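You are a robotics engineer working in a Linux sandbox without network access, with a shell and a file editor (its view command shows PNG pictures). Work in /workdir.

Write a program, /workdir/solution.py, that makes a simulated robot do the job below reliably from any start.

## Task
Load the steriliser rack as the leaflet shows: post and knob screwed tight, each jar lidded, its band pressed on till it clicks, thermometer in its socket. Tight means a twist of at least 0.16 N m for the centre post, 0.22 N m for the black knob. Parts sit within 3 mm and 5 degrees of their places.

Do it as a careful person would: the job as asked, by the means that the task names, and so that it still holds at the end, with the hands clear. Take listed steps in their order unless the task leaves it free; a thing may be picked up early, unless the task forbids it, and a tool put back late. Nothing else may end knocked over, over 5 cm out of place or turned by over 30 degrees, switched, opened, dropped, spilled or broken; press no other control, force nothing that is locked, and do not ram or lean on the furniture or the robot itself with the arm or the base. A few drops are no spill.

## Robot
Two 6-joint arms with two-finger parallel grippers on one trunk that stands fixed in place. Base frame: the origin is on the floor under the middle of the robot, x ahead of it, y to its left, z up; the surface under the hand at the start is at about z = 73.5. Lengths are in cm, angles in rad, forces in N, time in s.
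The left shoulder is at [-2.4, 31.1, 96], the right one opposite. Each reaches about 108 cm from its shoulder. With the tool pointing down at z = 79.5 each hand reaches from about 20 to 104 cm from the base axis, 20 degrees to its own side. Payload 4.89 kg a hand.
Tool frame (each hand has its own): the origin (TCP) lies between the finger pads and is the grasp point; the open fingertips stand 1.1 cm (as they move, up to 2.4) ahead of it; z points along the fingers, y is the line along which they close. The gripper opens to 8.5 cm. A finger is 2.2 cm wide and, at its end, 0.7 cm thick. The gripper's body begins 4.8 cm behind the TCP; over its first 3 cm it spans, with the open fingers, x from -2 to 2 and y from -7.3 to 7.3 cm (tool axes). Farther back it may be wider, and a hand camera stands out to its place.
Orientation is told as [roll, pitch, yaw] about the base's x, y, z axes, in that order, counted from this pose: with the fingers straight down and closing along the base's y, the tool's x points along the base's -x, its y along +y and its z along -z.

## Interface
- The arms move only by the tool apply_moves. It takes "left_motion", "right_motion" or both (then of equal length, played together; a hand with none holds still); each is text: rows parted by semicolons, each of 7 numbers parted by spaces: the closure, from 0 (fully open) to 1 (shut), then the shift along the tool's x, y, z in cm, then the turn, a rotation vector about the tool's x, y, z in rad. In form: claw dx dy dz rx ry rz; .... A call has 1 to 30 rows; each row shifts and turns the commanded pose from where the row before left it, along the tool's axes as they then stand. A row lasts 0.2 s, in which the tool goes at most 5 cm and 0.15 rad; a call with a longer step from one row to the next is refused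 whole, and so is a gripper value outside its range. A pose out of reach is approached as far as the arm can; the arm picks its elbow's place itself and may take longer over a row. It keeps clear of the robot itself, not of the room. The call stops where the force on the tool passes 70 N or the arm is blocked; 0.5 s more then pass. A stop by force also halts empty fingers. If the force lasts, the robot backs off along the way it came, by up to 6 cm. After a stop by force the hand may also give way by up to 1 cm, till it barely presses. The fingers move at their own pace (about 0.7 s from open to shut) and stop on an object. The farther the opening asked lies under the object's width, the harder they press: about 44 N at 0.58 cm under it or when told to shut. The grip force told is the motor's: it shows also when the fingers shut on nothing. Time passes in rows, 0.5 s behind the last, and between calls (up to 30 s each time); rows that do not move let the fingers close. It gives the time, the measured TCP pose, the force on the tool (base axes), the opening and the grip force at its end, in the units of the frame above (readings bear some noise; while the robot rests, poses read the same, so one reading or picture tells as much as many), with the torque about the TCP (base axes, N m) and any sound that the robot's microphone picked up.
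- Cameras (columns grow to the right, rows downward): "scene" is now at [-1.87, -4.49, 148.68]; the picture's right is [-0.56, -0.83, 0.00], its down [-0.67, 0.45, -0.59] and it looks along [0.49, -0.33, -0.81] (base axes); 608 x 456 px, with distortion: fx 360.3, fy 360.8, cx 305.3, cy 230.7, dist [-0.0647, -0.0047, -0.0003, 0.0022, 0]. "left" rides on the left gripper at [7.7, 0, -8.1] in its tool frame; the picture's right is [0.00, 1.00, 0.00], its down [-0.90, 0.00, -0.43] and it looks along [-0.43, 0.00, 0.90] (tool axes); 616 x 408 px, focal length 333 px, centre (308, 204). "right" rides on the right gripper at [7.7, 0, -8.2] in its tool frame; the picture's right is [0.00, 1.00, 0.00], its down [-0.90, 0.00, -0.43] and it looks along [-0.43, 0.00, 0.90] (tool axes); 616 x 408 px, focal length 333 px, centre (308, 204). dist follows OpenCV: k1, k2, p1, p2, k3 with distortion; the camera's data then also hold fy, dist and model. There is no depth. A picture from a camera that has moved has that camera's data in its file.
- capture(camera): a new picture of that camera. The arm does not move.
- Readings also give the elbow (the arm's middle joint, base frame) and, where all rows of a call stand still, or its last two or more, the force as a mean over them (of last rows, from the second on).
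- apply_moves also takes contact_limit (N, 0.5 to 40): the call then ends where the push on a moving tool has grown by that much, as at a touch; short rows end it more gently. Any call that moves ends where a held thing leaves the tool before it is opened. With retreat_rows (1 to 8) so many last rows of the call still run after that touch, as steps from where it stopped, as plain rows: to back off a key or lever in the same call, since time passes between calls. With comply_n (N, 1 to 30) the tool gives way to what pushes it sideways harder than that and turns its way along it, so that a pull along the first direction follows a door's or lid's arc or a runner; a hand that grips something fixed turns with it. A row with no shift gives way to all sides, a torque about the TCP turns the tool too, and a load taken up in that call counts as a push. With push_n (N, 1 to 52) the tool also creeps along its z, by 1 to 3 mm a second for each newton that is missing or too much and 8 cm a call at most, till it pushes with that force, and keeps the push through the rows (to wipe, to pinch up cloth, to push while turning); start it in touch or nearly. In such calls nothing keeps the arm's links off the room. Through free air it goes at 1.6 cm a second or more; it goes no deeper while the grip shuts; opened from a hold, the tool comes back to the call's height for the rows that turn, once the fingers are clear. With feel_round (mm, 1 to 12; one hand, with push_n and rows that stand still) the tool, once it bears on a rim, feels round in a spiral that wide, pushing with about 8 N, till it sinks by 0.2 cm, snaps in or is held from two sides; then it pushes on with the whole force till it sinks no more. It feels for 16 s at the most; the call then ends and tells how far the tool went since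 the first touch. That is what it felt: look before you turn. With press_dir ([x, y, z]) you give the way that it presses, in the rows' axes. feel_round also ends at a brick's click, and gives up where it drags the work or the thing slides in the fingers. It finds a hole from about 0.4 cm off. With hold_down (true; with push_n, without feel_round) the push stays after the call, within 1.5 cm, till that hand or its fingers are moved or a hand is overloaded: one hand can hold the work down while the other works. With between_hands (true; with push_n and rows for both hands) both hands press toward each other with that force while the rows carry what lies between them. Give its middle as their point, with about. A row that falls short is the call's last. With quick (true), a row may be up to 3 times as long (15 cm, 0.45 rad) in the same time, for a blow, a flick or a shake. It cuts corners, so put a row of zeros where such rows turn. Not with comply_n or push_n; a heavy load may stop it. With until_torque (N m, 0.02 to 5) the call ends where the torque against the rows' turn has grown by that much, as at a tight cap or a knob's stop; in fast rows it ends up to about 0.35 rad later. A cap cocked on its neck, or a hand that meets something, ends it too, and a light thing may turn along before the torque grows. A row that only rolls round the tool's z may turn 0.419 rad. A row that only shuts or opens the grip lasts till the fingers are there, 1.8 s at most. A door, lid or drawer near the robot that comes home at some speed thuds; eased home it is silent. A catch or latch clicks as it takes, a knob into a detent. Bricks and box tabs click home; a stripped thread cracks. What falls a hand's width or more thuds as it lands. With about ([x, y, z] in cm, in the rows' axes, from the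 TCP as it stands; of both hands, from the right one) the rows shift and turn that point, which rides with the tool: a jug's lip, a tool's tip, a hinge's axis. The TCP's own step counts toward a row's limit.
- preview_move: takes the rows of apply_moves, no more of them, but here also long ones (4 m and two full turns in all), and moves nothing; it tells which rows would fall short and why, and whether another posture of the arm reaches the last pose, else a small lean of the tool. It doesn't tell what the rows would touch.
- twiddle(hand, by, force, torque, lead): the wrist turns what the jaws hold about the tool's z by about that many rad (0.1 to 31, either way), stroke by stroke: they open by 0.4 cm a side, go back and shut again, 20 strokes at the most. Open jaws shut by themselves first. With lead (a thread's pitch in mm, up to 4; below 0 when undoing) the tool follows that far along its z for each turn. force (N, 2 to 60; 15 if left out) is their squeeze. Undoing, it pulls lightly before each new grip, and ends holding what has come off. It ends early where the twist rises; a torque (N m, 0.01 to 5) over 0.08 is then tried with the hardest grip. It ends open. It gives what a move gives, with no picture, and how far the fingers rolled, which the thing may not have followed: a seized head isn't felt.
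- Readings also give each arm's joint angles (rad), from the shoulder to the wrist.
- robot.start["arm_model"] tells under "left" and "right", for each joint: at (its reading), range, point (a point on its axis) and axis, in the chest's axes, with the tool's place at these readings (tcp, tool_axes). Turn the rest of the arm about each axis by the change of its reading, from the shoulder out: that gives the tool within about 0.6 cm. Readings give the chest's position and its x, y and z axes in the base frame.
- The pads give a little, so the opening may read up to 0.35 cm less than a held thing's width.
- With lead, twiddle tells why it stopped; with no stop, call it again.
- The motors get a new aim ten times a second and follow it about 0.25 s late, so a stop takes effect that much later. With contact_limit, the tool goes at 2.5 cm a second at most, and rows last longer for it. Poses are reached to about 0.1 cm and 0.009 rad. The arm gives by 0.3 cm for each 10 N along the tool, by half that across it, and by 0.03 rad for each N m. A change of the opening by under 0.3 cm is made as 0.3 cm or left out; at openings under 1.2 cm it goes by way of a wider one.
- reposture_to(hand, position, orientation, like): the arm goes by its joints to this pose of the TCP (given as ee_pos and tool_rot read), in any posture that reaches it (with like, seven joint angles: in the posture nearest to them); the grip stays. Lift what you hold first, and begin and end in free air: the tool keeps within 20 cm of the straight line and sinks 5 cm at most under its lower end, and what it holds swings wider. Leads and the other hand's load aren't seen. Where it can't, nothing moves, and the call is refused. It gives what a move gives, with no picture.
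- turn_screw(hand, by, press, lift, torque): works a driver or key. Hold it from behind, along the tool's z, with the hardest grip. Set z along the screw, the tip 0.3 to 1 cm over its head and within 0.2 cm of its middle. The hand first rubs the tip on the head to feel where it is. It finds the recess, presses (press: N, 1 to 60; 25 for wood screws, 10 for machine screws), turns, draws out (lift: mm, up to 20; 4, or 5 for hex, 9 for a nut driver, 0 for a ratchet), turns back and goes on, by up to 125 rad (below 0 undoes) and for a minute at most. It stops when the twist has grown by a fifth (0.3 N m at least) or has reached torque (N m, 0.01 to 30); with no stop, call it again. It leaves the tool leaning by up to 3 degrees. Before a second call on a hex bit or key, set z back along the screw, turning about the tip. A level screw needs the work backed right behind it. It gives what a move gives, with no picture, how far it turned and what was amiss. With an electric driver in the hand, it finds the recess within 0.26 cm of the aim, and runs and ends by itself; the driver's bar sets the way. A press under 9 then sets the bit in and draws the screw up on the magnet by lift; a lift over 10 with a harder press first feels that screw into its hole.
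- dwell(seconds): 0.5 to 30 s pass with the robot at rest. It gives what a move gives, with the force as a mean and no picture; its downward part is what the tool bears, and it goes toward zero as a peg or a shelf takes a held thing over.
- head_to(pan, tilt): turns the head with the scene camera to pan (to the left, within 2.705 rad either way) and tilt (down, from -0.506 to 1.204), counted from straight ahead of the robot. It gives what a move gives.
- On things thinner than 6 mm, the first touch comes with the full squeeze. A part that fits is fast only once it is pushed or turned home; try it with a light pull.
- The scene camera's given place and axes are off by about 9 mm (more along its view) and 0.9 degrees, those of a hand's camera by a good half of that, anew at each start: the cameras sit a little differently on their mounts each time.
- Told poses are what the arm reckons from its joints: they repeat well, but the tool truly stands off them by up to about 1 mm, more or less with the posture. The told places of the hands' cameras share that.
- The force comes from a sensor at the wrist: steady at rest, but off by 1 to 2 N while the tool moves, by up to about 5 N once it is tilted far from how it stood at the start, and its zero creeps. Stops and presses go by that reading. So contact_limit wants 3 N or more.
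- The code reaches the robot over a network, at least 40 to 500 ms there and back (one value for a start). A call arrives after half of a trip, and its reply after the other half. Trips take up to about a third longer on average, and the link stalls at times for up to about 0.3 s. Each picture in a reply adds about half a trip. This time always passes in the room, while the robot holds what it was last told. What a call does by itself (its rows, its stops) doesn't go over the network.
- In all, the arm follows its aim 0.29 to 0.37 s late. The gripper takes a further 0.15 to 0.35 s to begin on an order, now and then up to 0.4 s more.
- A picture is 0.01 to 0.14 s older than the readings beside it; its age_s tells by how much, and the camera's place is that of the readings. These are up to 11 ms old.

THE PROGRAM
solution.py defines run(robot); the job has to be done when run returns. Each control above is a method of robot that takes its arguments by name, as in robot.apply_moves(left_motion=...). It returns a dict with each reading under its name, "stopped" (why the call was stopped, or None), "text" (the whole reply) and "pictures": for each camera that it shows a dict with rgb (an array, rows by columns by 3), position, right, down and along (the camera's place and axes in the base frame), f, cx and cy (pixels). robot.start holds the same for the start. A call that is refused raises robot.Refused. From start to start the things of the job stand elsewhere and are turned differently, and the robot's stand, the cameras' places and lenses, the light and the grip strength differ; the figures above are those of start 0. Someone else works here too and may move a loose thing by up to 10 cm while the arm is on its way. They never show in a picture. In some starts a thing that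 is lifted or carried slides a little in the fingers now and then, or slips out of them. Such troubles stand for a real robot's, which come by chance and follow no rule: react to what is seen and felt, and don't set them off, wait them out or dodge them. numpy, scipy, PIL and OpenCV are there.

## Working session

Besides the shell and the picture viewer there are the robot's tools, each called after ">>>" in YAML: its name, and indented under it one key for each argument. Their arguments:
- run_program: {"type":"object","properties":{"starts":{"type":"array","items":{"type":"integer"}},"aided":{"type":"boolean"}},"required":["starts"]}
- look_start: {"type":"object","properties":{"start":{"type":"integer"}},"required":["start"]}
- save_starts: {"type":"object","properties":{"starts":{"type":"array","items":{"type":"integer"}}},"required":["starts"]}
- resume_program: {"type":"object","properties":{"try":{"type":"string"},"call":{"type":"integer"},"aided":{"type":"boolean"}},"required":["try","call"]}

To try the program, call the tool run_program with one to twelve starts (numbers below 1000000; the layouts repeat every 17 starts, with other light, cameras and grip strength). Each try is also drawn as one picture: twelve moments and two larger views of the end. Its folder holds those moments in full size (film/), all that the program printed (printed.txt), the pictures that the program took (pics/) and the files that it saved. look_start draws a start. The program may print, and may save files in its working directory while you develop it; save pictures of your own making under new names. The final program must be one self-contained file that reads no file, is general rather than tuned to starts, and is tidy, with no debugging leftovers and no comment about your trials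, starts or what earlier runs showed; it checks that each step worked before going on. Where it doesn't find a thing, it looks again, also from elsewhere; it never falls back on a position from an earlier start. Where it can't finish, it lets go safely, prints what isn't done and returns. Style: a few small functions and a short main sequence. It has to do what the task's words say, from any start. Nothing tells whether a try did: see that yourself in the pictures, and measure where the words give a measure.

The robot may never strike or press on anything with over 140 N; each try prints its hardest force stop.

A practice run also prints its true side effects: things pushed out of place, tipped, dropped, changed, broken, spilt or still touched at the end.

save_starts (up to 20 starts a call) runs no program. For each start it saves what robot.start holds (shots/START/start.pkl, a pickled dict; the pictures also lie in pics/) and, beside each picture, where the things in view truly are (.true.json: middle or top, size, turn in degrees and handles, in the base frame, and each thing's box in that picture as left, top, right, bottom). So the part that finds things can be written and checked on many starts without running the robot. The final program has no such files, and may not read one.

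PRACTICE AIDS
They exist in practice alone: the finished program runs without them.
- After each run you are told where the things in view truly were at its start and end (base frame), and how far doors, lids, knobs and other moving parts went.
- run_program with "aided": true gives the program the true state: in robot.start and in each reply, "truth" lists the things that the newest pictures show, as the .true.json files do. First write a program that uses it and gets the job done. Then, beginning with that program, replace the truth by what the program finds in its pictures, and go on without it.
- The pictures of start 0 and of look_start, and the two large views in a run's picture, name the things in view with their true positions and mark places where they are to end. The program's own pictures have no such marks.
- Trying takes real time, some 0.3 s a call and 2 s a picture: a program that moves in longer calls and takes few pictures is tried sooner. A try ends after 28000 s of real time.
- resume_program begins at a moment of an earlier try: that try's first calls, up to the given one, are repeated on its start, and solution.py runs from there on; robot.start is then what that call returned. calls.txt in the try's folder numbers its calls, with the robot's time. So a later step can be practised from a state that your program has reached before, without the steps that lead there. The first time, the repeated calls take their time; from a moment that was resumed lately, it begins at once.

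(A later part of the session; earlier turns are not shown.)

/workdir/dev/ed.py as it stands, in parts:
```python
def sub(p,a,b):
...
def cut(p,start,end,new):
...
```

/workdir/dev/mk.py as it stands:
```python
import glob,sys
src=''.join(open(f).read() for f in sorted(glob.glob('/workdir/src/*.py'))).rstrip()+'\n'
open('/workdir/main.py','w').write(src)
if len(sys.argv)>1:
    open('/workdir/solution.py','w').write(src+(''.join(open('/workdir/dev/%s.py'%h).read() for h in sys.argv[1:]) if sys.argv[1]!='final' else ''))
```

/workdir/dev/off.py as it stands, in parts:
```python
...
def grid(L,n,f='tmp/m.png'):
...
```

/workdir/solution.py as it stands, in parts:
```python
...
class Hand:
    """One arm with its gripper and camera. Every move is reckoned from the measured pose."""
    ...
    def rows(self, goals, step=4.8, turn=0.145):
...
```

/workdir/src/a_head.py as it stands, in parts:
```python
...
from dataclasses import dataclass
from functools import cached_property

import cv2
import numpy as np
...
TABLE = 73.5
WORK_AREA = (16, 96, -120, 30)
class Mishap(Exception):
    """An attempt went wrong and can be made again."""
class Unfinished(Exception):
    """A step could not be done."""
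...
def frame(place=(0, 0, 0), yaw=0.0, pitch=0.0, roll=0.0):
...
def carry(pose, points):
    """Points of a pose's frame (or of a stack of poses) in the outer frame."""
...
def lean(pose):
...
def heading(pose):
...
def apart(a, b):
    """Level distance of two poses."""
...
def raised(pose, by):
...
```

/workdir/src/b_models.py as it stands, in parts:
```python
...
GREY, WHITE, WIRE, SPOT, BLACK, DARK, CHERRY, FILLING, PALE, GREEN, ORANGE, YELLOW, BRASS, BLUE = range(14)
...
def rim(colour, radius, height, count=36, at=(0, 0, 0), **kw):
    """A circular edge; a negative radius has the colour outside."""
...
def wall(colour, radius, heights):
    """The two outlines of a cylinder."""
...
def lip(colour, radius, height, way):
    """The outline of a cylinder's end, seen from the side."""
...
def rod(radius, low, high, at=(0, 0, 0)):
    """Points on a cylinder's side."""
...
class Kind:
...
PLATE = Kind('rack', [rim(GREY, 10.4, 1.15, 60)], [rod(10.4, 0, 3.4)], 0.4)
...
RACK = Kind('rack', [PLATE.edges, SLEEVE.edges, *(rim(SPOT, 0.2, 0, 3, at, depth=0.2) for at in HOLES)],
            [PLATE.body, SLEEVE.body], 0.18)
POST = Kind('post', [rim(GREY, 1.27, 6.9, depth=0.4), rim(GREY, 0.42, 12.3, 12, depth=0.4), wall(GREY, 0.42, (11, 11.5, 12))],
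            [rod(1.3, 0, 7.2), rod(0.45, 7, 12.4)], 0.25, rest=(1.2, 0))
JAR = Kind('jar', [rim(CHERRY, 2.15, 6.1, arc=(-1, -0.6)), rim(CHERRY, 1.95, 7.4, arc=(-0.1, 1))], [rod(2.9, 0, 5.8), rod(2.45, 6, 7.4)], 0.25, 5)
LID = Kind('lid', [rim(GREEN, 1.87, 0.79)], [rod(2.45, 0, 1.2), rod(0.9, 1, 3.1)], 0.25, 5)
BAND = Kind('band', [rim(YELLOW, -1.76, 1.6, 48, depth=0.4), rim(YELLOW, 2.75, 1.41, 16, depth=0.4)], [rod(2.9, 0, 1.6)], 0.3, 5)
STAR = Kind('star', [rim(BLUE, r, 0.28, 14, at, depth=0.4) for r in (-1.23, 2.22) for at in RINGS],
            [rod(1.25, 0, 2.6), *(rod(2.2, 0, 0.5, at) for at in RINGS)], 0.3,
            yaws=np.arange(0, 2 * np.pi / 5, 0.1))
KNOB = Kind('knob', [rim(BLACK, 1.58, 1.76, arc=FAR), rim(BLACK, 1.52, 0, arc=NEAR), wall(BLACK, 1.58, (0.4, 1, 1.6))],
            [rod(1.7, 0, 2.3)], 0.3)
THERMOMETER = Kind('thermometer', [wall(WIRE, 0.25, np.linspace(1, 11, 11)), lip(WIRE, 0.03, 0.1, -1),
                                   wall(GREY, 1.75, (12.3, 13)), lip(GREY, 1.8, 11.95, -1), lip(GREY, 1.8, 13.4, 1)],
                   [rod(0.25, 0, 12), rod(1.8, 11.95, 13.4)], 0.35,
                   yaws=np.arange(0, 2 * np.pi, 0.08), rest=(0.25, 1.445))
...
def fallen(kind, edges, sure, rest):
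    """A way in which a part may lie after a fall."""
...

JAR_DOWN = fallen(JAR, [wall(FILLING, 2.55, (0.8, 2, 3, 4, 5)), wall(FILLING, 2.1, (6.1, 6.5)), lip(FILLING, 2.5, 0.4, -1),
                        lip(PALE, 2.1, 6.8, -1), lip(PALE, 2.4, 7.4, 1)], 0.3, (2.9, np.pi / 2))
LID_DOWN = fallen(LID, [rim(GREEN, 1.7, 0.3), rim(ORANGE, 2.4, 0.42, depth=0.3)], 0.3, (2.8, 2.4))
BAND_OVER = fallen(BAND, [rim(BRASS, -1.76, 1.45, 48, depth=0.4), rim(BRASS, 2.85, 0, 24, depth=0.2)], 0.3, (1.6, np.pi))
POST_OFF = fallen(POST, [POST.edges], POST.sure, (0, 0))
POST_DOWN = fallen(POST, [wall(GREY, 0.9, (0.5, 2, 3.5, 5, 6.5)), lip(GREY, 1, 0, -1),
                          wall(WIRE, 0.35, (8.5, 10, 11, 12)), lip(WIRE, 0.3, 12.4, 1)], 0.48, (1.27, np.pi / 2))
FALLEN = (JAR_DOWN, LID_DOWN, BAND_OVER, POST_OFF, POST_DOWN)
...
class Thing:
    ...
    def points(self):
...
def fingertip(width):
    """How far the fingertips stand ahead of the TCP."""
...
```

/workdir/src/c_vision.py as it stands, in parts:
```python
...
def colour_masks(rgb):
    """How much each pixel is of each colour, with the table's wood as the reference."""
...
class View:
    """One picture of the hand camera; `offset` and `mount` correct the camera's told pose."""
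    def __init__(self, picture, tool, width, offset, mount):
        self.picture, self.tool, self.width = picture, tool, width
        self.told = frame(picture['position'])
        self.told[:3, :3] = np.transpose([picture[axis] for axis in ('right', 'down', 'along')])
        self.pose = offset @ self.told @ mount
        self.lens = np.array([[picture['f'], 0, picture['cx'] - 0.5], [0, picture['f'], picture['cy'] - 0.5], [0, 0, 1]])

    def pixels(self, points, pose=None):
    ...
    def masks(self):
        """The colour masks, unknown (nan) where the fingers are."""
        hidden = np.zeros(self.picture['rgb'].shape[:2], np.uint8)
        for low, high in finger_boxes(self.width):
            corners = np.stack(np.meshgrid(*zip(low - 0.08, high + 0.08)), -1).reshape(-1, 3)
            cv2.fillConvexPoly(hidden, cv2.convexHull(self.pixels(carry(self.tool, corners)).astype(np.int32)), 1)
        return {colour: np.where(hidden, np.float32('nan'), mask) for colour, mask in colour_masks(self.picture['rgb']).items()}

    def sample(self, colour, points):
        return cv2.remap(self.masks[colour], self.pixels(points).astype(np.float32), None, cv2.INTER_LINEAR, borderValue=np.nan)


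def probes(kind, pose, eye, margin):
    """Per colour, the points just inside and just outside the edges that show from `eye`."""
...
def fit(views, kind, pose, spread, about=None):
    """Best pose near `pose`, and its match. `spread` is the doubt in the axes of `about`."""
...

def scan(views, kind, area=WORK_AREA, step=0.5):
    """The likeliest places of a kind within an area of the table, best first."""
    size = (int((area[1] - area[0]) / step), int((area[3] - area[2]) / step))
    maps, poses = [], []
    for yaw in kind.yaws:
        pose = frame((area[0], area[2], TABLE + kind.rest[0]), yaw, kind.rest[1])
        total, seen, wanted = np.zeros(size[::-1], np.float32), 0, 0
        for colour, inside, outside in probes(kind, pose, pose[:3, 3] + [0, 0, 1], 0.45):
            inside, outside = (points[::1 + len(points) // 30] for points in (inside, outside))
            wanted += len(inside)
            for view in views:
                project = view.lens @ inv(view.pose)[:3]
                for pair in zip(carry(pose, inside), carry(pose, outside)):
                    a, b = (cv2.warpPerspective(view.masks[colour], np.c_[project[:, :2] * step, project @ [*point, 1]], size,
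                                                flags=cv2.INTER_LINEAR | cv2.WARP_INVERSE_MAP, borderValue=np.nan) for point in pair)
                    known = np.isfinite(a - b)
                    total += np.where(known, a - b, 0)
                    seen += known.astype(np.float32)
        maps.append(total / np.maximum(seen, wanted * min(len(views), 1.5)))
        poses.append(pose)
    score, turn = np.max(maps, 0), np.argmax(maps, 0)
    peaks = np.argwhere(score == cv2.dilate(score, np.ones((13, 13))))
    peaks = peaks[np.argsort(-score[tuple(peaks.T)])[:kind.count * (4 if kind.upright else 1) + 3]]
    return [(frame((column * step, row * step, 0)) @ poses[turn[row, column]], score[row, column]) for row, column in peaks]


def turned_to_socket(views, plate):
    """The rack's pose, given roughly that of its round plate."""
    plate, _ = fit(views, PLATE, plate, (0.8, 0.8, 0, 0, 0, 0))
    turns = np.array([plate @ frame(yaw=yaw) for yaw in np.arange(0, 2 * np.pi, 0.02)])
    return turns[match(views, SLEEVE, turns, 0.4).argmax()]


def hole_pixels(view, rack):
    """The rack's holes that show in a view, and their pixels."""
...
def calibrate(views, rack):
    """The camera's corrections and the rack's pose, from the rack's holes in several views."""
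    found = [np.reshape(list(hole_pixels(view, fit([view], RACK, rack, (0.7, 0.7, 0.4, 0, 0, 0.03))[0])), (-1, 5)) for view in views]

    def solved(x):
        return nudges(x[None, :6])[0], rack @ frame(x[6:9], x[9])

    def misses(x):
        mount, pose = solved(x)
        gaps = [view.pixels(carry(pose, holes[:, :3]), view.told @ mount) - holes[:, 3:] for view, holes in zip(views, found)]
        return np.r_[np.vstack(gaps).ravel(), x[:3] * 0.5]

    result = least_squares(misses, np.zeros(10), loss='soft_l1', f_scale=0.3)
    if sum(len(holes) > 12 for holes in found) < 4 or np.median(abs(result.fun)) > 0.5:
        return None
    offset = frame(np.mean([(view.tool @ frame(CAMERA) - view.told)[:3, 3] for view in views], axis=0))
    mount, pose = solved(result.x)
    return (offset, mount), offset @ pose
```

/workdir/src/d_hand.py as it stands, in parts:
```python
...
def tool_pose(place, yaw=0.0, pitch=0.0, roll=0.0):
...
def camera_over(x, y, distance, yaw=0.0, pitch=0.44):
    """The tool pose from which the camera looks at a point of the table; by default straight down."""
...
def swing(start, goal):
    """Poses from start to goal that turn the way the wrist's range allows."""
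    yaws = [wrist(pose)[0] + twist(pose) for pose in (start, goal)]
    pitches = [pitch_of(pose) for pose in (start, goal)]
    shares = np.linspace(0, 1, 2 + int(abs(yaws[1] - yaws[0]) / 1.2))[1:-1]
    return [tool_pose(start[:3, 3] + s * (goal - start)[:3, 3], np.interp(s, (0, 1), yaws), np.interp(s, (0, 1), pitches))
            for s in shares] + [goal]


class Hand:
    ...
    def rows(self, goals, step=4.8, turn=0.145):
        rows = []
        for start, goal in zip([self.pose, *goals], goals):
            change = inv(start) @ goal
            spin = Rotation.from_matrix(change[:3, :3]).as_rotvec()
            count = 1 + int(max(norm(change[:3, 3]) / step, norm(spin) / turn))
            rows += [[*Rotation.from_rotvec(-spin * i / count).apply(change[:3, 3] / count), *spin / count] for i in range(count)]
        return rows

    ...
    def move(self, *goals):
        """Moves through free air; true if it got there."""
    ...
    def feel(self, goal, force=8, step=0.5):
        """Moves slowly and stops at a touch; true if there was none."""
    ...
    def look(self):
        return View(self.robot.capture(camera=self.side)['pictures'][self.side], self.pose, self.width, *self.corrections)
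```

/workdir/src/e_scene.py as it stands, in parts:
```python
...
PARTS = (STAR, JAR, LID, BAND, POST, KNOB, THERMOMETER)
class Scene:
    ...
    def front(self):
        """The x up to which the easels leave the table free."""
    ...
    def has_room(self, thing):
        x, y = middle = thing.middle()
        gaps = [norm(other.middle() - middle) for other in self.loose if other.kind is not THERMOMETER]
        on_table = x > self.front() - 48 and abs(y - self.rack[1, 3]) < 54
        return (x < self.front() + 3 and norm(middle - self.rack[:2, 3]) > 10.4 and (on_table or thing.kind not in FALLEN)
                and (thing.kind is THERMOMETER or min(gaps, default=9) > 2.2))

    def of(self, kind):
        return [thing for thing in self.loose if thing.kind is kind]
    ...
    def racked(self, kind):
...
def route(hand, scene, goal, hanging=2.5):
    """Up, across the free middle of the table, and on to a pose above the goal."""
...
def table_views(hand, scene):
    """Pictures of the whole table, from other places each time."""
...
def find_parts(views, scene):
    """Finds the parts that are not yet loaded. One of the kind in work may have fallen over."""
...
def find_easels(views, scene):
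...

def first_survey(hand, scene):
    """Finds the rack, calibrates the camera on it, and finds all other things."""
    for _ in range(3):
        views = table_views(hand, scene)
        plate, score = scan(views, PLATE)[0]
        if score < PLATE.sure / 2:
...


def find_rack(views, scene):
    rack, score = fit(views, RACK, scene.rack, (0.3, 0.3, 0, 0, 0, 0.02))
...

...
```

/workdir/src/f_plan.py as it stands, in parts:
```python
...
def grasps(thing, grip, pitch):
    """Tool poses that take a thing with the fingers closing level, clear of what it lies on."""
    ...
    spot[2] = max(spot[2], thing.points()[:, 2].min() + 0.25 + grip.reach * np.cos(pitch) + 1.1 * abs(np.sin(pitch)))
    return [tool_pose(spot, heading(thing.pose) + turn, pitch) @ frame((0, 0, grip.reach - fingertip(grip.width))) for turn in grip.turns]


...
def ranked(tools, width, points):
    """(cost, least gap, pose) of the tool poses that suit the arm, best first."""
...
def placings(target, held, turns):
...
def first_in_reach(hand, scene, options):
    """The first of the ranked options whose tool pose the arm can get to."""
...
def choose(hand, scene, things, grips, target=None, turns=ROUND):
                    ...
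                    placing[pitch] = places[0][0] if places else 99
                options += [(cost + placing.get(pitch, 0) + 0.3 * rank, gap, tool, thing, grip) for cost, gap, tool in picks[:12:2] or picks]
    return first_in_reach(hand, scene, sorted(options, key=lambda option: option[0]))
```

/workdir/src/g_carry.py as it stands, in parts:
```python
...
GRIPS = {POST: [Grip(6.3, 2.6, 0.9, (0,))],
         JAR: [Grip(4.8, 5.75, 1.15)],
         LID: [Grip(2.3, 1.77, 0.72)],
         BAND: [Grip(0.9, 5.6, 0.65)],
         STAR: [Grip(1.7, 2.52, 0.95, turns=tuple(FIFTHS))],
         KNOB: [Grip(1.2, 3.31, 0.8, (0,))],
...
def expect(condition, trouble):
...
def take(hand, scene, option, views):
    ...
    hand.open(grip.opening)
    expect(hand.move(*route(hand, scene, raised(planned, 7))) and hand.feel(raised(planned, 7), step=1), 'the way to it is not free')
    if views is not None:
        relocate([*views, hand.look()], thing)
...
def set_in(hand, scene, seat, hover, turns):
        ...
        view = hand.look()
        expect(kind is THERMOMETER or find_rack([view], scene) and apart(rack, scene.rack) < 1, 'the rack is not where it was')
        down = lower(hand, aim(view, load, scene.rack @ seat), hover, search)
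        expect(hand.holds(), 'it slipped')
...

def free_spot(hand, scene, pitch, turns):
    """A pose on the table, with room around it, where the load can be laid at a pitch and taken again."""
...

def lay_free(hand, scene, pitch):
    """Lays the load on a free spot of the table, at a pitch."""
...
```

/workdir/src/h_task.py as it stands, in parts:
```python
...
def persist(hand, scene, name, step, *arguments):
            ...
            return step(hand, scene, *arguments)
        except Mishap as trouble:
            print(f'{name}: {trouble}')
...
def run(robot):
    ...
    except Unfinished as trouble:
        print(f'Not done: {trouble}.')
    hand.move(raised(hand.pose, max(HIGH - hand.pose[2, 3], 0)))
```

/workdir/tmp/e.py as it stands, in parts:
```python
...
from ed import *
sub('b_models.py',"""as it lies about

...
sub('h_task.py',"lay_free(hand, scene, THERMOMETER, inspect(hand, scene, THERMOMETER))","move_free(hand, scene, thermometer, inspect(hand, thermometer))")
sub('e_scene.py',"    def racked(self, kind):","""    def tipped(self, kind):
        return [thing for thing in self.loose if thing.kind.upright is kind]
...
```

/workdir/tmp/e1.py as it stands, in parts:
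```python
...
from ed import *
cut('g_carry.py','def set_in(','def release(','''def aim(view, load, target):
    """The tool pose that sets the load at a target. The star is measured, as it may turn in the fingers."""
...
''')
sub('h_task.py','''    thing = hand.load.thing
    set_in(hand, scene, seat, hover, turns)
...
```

```bash
cd /workdir && cp -r src tmp/src_023 && cat > tmp/e2.py <<'E'
import sys; sys.path.insert(0,'/workdir/dev')
from ed import *
cut('b_models.py',"POST = Kind(","STAR = Kind(",'''POST = Kind('post', [rim(GREY, 1.27, 6.9, depth=0.4), rim(GREY, 0.42, 12.3, 12, depth=0.4),
                     wall(GREY, 0.42, (11, 11.5, 12))],
            [rod(1.3, 0, 7.2), rod(0.45, 7, 12.4)], 0.25, rest=(1.2, 0))
JAR = Kind('jar', [rim(CHERRY, 2.15, 6.1, arc=(-1, -0.6)), rim(CHERRY, 1.95, 7.4, arc=(-0.1, 1))],
           [rod(2.9, 0, 5.8), rod(2.45, 6, 7.4)], 0.25, 5)
LID = Kind('lid', [rim(GREEN, 1.87, 0.79)], [rod(2.45, 0, 1.2), rod(0.9, 1, 3.1)], 0.25, 5)
BAND = Kind('band', [rim(YELLOW, -1.76, 1.6, 48, depth=0.4), rim(YELLOW, 2.75, 1.41, 16, depth=0.4)],
            [rod(2.9, 0, 1.6)], 0.3, 5)
''')
cut('b_models.py',"JAR_DOWN = ","POST_OFF = ",'''JAR_DOWN = fallen(JAR, [wall(FILLING, 2.55, (0.8, 2, 3, 4, 5)), wall(FILLING, 2.1, (6.1, 6.5)),
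                        lip(FILLING, 2.5, 0.4, -1), lip(PALE, 2.1, 6.8, -1), lip(PALE, 2.4, 7.4, 1)],
                  0.3, (2.9, np.pi / 2))
LID_DOWN = fallen(LID, [rim(GREEN, 1.7, 0.3), rim(ORANGE, 2.4, 0.42, depth=0.3)], 0.3, (2.8, 2.4))
BAND_OVER = fallen(BAND, [rim(BRASS, -1.76, 1.45, 48, depth=0.4), rim(BRASS, 2.85, 0, 24, depth=0.2)],
                   0.3, (1.6, np.pi))
''')
sub('c_vision.py',"""        self.lens = np.array([[picture['f'], 0, picture['cx'] - 0.5], [0, picture['f'], picture['cy'] - 0.5], [0, 0, 1]])
""","""        f, cx, cy = picture['f'], picture['cx'] - 0.5, picture['cy'] - 0.5
        self.lens = np.array([[f, 0, cx], [0, f, cy], [0, 0, 1]])
""")
sub('c_vision.py',"""        return {colour: np.where(hidden, np.float32('nan'), mask) for colour, mask in colour_masks(self.picture['rgb']).items()}
""","""        masks = colour_masks(self.picture['rgb'])
        return {colour: np.where(hidden, np.float32('nan'), mask) for colour, mask in masks.items()}
""")
sub('c_vision.py',"""        return cv2.remap(self.masks[colour], self.pixels(points).astype(np.float32), None, cv2.INTER_LINEAR, borderValue=np.nan)
""",'''        pixels = self.pixels(points).astype(np.float32)
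        return cv2.remap(self.masks[colour], pixels, None, cv2.INTER_LINEAR, borderValue=np.nan)

    def sample_grid(self, colour, corner, size, step):
        """A colour on a level grid of points."""
        project = self.lens @ inv(self.pose)[:3]
        return cv2.warpPerspective(self.masks[colour], np.c_[project[:, :2] * step, project @ [*corner, 1]], size,
                                   flags=cv2.INTER_LINEAR | cv2.WARP_INVERSE_MAP, borderValue=np.nan)
''')
cut('c_vision.py',"def scan(","def turned_to_socket(",'''def match_grid(views, kind, pose, size, step):
    """The match of a kind at each shift of a pose on a level grid."""
    total, seen, wanted = np.zeros(size[::-1], np.float32), 0, 0
    for colour, inside, outside in probes(kind, pose, pose[:3, 3] + [0, 0, 1], 0.45):
        inside, outside = (carry(pose, points[::1 + len(points) // 30]) for points in (inside, outside))
        wanted += len(inside)
        for view, (a, b) in product(views, zip(inside, outside)):
            contrast = view.sample_grid(colour, a, size, step) - view.sample_grid(colour, b, size, step)
            known = np.isfinite(contrast)
            total += np.where(known, contrast, 0)
            seen += known.astype(np.float32)
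    return total / np.maximum(seen, wanted * min(len(views), 1.5))


def scan(views, kind, step=0.5):
    """The likeliest poses of a kind on the table with their matches, best first."""
    near, far, right, left = WORK_AREA
    size = int((far - near) / step), int((left - right) / step)
    poses = [frame((near, right, TABLE + kind.rest[0]), yaw, kind.rest[1]) for yaw in kind.yaws]
    maps = [match_grid(views, kind, pose, size, step) for pose in poses]
    score, turn = np.max(maps, 0), np.argmax(maps, 0)
    peaks = np.argwhere(score == cv2.dilate(score, np.ones((13, 13))))
    peaks = peaks[np.argsort(-score[tuple(peaks.T)])[:kind.count * (4 if kind.upright else 1) + 3]]
    return [(frame((x * step, y * step, 0)) @ poses[turn[y, x]], score[y, x]) for y, x in peaks]


''')
sub('a_head.py',"from functools import cached_property\n","from functools import cached_property\nfrom itertools import product\n")
sub('c_vision.py',"""    found = [np.reshape(list(hole_pixels(view, fit([view], RACK, rack, (0.7, 0.7, 0.4, 0, 0, 0.03))[0])), (-1, 5)) for view in views]
""","""    rough = [fit([view], RACK, rack, (0.7, 0.7, 0.4, 0, 0, 0.03))[0] for view in views]
    found = [np.reshape(list(hole_pixels(view, pose)), (-1, 5)) for view, pose in zip(views, rough)]
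""")
sub('c_vision.py',"""        gaps = [view.pixels(carry(pose, holes[:, :3]), view.told @ mount) - holes[:, 3:] for view, holes in zip(views, found)]
""","""        gaps = [view.pixels(carry(pose, holes[:, :3]), view.told @ mount) - holes[:, 3:]
                for view, holes in zip(views, found)]
""")
sub('d_hand.py',"""    return [tool_pose(start[:3, 3] + s * (goal - start)[:3, 3], np.interp(s, (0, 1), yaws), np.interp(s, (0, 1), pitches))
            for s in shares] + [goal]
""","""    return [tool_pose((start + share * (goal - start))[:3, 3], *(np.interp(share, (0, 1), a) for a in (yaws, pitches)))
            for share in shares] + [goal]
""")
sub('d_hand.py',"""            rows += [[*Rotation.from_rotvec(-spin * i / count).apply(change[:3, 3] / count), *spin / count] for i in range(count)]
""","""            shift, spin = change[:3, 3] / count, spin / count
            rows += [[*Rotation.from_rotvec(-spin * i).apply(shift), *spin] for i in range(count)]
""")
sub('d_hand.py',"""        return View(self.robot.capture(camera=self.side)['pictures'][self.side], self.pose, self.width, *self.corrections)
""","""        picture = self.robot.capture(camera=self.side)['pictures'][self.side]
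        return View(picture, self.pose, self.width, *self.corrections)
""")
sub('e_scene.py',"""        return (x < self.front() + 3 and norm(middle - self.rack[:2, 3]) > 10.4 and (on_table or thing.kind not in FALLEN)
                and (thing.kind is THERMOMETER or min(gaps, default=9) > 2.2))
""","""        return (x < self.front() + 3 and norm(middle - self.rack[:2, 3]) > 10.4
                and (on_table or thing.kind not in FALLEN)
                and (thing.kind is THERMOMETER or min(gaps, default=9) > 2.2))
""")
cut('e_scene.py',"def first_survey(","def find_rack(",'''def rack_views(hand, plate):
    """Close pictures of the rack, with the hand turned and leant in different ways."""
    views = []
    for dx, dy, yaw, pitch in [(-3, -9, -1.5, 0.1), (-6, 0, -1.4, 0.44), (0, 9, 0, 0),
                               (0, -9, 0, 0.44), (-6, 0, 1.4, 0.44), (-3, 9, 1.5, 0.1)]:
        hand.move(*swing(hand.pose, camera_over(plate[0, 3] + dx, plate[1, 3] + dy, 35, yaw, pitch)))
        views.append(hand.look())
    return views


def first_survey(hand, scene):
    """Finds the rack, calibrates the camera on it, and finds all other things."""
    for _ in range(3):
        views = table_views(hand, scene)
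        plate, score = scan(views, PLATE)[0]
        close = rack_views(hand, plate) if score > PLATE.sure / 2 else []
        solved = close and calibrate(close + views, turned_to_socket(close, plate))
        if solved:
            hand.corrections, scene.rack = solved
            close, views = ([View(view.picture, view.tool, view.width, *hand.corrections) for view in group]
                            for group in (close, views))
            if abs(heading(inv(scene.rack) @ turned_to_socket(close, scene.rack))) < 0.08:
                find_easels(views, scene)
                return find_parts(views, scene)
    raise Unfinished('the rack was not found')


''')
sub('f_plan.py',"""    return [tool_pose(spot, heading(thing.pose) + turn, pitch) @ frame((0, 0, grip.reach - fingertip(grip.width))) for turn in grip.turns]
""","""    back = frame((0, 0, grip.reach - fingertip(grip.width)))
    return [tool_pose(spot, heading(thing.pose) + turn, pitch) @ back for turn in grip.turns]
""")
sub('f_plan.py',"""                options += [(cost + placing.get(pitch, 0) + 0.3 * rank, gap, tool, thing, grip) for cost, gap, tool in picks[:12:2] or picks]
""","""                extra = placing.get(pitch, 0) + 0.3 * rank
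                options += [(cost + extra, gap, tool, thing, grip) for cost, gap, tool in picks[:12:2]]
""")
sub('g_carry.py',"""    expect(hand.move(*route(hand, scene, raised(planned, 7))) and hand.feel(raised(planned, 7), step=1), 'the way to it is not free')
""","""    above = raised(planned, 7)
    expect(hand.move(*route(hand, scene, above)) and hand.feel(above, step=1), 'the way to it is not free')
""")
sub('g_carry.py',"""        expect(kind is THERMOMETER or find_rack([view], scene) and apart(rack, scene.rack) < 1, 'the rack is not where it was')
""","""        if kind is not THERMOMETER:
            expect(find_rack([view], scene) and apart(rack, scene.rack) < 1, 'the rack is not where it was')
""")
cut('g_carry.py',"def free_spot(","def lay_free(",'''def is_handy(hand, scene, spot, turns):
    """Whether the hand can freely lay its load at a spot and, if it lies on its side there, take it again."""
    load, grip = hand.load, GRIPS[hand.load.thing.kind][0]
    ways = [placings(spot, load.held, turns)]
    if lean(spot) > 1:
        ways.append(grasps(Thing(load.thing.kind, spot), grip, grip.pitches[0]))
    best = [ranked(tools, grip.opening, scene.points(without=load.thing))[:1] for tools in ways]
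    return all(way and way[0][1] > 1 and first_in_reach(hand, scene, way) for way in best)


def free_spot(hand, scene, pitch, turns):
    """A pose on the table, with room around it, where the load can be laid at a pitch."""
    thing = hand.load.thing
    others = scene.points(without=thing)[:, :2]
    middles = [scene.front(), scene.rack[1, 3]] - np.array(list(product(range(22, 39, 4), range(-40, 41, 4))))
    room = np.array([norm(others - middle, axis=1).min() for middle in middles])
    order = np.argsort(0.03 * norm(middles - hand.pose[:2, 3], axis=1) - np.minimum(room, 18))
    for index, yaw in product(order, (0, 0.8, -0.8, 1.6, -1.6)):
        body = carry(frame(yaw=yaw, pitch=pitch), thing.kind.body)
        spot = frame((*middles[index] - body.mean(0)[:2], TABLE - body[:, 2].min()), yaw, pitch)
        if room[index] > np.ptp(body[:, :2], axis=0).max() / 2 + 1.5 and is_handy(hand, scene, spot, turns):
            return spot
    raise Mishap('there is no room to lay it down')


''')
sub('h_task.py',"        except Mishap as trouble:","        except (Mishap, hand.robot.Refused) as trouble:")
sub('h_task.py',"""        print(f'Not done: {trouble}.')
""","""        missing = [kind.name for kind in PARTS if len(scene.racked(kind)) < kind.count]
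        print(f'Not done: {trouble}. Still to be loaded: {", ".join(missing)}.')
""")
E
python tmp/e2.py && python dev/mk.py hook && awk 'length>120{print FILENAME":"FNR":"$0}' src/*.py; grep -n "scan(" src/*.py dev/*.py | cut -c1-140; cat dev/t_parts.py
```

```text
src/c_vision.py:125:def scan(views, kind, step=0.5):
src/e_scene.py:92:        likely = [Thing(form, pose) for form in forms if missing for pose, _ in scan(views, form)]
src/e_scene.py:100:    for pose, score in scan(views, EASEL):
src/e_scene.py:126:        plate, score = scan(views, PLATE)[0]
src/e_scene.py:142:        plate = frame((*scan(views, PLATE)[0][0][:2, 3], scene.rack[2, 3]))
dev/t_cal.py:7:    r=scan(S,PLATE)[0]; 
dev/t_dim.py:14:        if kind is STAR: p=fit(V[-5:],STAR,scan(V[-7:],STAR,(p[0,3]-3,p[0,3]+3,p[1,3]-3,p[1,3]+3))[0][0],(.4,.4,0,0,0,.05))[
dev/t_fallen.py:10:            for i,(q,s0) in enumerate(scan(g,f)):
dev/t_scan.py:11:    for p,sc in scan(S,kind):
import sys,os,glob; sys.path.insert(0,'dev')
from off import *
cals=pickle.load(open('tmp/cals.pkl','rb'))
def off(s): return cals[s][1][:2,3]-truth(s,RACK)[0]['centre'][:2]
for s in map(int,sys.argv[1:]):
    m,rk=cals[s]; t0=time.time()
    S=[view(f'data/{s}/survey{i}.pkl',m) for i in range(6) if os.path.exists(f'data/{s}/survey{i}.pkl')]
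    sc=Scene(); sc.rack=rk
    find_easels(S,sc); find_parts(S,sc)
    pickle.dump(([(t.kind.name,t.pose) for t in sc.fixed],[(t.kind.name,t.pose) for t in sc.loose],rk),open(f'tmp/scene{s}.pkl','wb'))
    o=[]
    for kind in PARTS:
        T=truth(s,kind); d=[]
        for th in sc.of(kind):
            c=th.pose[:3,3]+th.pose[:3,2]*(6.7 if kind is THERMOMETER else 1.1 if kind is KNOB else 0)
            d.append(min([norm(c[:2]-off(s)-t['centre'][:2]) for t in T]+[99]))
        o.append('%s %d/%d %.2f'%(kind.name[:5],len(d),len(T),max(d+[0])))
    th=sc.of(THERMOMETER); k=sc.of(KNOB)
    print(s,len(sc.fixed),' | '.join(o),'th',[(round(np.degrees(lean(t.pose))),round(match(S,THERMOMETER,t.pose[None],.2)[0],2)) for t in th],[t['tilt'] for t in truth(s,THERMOMETER)],'kn',[(round(np.degrees(lean(t.pose))),round(t.pose[2,3]-73.5,1)) for t in k],'%.0fs'%(time.time()-t0),flush=True)
```

```bash
cd /workdir && cat tmp/src_023/*.py > tmp/old_main.py && python - <<'E'
import sys,pickle; sys.path.insert(0,'/workdir/dev'); sys.path.insert(0,'/workdir/tmp')
from lg import *
import old_main as O, main as N
V,F=load('023_start59')
S=[V[n] for n in sorted(V)[:6]]
for k in ('JAR','STAR','THERMOMETER','PLATE'):
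    a=O.scan(S,getattr(O,k)); b=N.scan(S,getattr(N,k))
    print(k,max(abs(x[0]-y[0]).max() for x,y in zip(a,b)),max(abs(x[1]-y[1]) for x,y in zip(a,b)))
p,q=N.tool_pose((40,-20,100),0.3,0.2),N.tool_pose((60,-70,90),-2.9,0)
print([abs(x-y).max() for x,y in zip(O.swing(p,q),N.swing(p,q))])
class H: pose=p
print(abs(np.array(O.Hand.rows(H,[q]))-np.array(N.Hand.rows(H,[q]))).max())
E
python dev/mk.py final; tail -75 solution.py; wc solution.py
```

```text
JAR 0.0 0.0
STAR 0.0 0.0
THERMOMETER 0.0 0.0
PLATE 0.0 0.0
[np.float64(0.0), np.float64(0.0), np.float64(0.0)]
1.3322676295501878e-15
    fetch(hand, scene, kind, frame((0, 0, start)), hover)
    scene.loaded.append(Thing(kind, frame((0, 0, end))))
    hand.trim(tool_pose((*scene.rack[:2, 3], hand.pose[2, 3]), heading(hand.pose)))
    tight = any(hand.twiddle(torque) for _ in range(6))
    hand.open(GRIPS[kind][0].opening)
    if not tight or abs(touch(hand, scene, np.array([0, 0, end + kind.body[:, 2].max()]), 0)) > 0.3:
        raise Unfinished(f'the {kind.name} is not screwed home')
    withdraw(hand)


def press(hand, scene, band):
    """Presses a band down with both fingertips till it clicks."""
    hand.clicked = False
    expect(touch(hand, scene, band.pose[:3, 3] + [0, 0, 1.6], 3.8) > -0.5, 'it is not on its jar')
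    for force in (25, 38, 52):
        if not hand.clicked:
            hand.push(force)
    expect(hand.clicked, 'it does not click')
    withdraw(hand)


def insert_thermometer(hand, scene):
    x, y, _ = carry(scene.rack, SOCKET[None])[0]
    expect(find_rack(overview(hand, [(x - 3, y - 6), (x - 3, y + 6)], 42), scene), 'the rack is not to be seen')
    put(hand, scene, THERMOMETER, frame(SOCKET), 4.9)


def uncover(hand, scene):
    """Moves the thermometer away if it lies on another part."""
    for thermometer in scene.of(THERMOMETER):
        stem = carry(thermometer.pose, np.linspace((0, 0, 0), (0, 0, 12), 13))
        if any(norm((stem - thing.pose[:3, 3])[:, :2], axis=1).min() < 3 for thing in scene.of(LID) + scene.of(BAND)):
            move_free(hand, scene, thermometer, inspect(hand, thermometer))


def steps(scene):
    """The leaflet's steps: a name, a function and its arguments."""
    yield 'post', screw, POST, 1.7, 1.2, 1.6, 0.22
    for pocket in POCKETS:
        yield 'jar', put, JAR, frame(pocket), 3
    yield 'lid', uncover
    for jar in scene.racked(JAR):
        yield 'lid', put, LID, raised(jar.pose, 6.77), 1.3
    for lid in scene.racked(LID):
        yield 'band', put, BAND, raised(lid.pose, 0.31), 1.7
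        yield 'band', press, scene.loaded[-1]
    yield 'star', put, STAR, frame((0, 0, 9.7)), 4.8, FIFTHS
    yield 'knob', screw, KNOB, 13.0, 12.3, 1.5, 0.29
    yield 'thermometer', insert_thermometer


def persist(hand, scene, name, step, *arguments):
    """Does a step; after a mishap it lets go, looks at the table again and starts anew."""
    for _ in range(8):
        try:
            return step(hand, scene, *arguments)
        except (Mishap, hand.robot.Refused) as trouble:
            print(f'{name}: {trouble}')
            let_go(hand, scene)
            survey(hand, scene)
    raise Unfinished(f'the {name} is not in its place')


def run(robot):
    idle, hand, scene = Hand(robot, 'left'), Hand(robot, 'right'), Scene()
    idle.move(tool_pose((*idle.pose[:2, 3], 113)), tool_pose((38, 40, 113)))
    try:
        first_survey(hand, scene)
        for step in steps(scene):
            persist(hand, scene, *step)
        print('The rack is loaded.')
    except Unfinished as trouble:
        missing = [kind.name for kind in PARTS if len(scene.racked(kind)) < kind.count]
        print(f'Not done: {trouble}. Still to be loaded: {", ".join(missing)}.')
    hand.move(raised(hand.pose, max(HIGH - hand.pose[2, 3], 0)))
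 1131  6419 50327 solution.py
```

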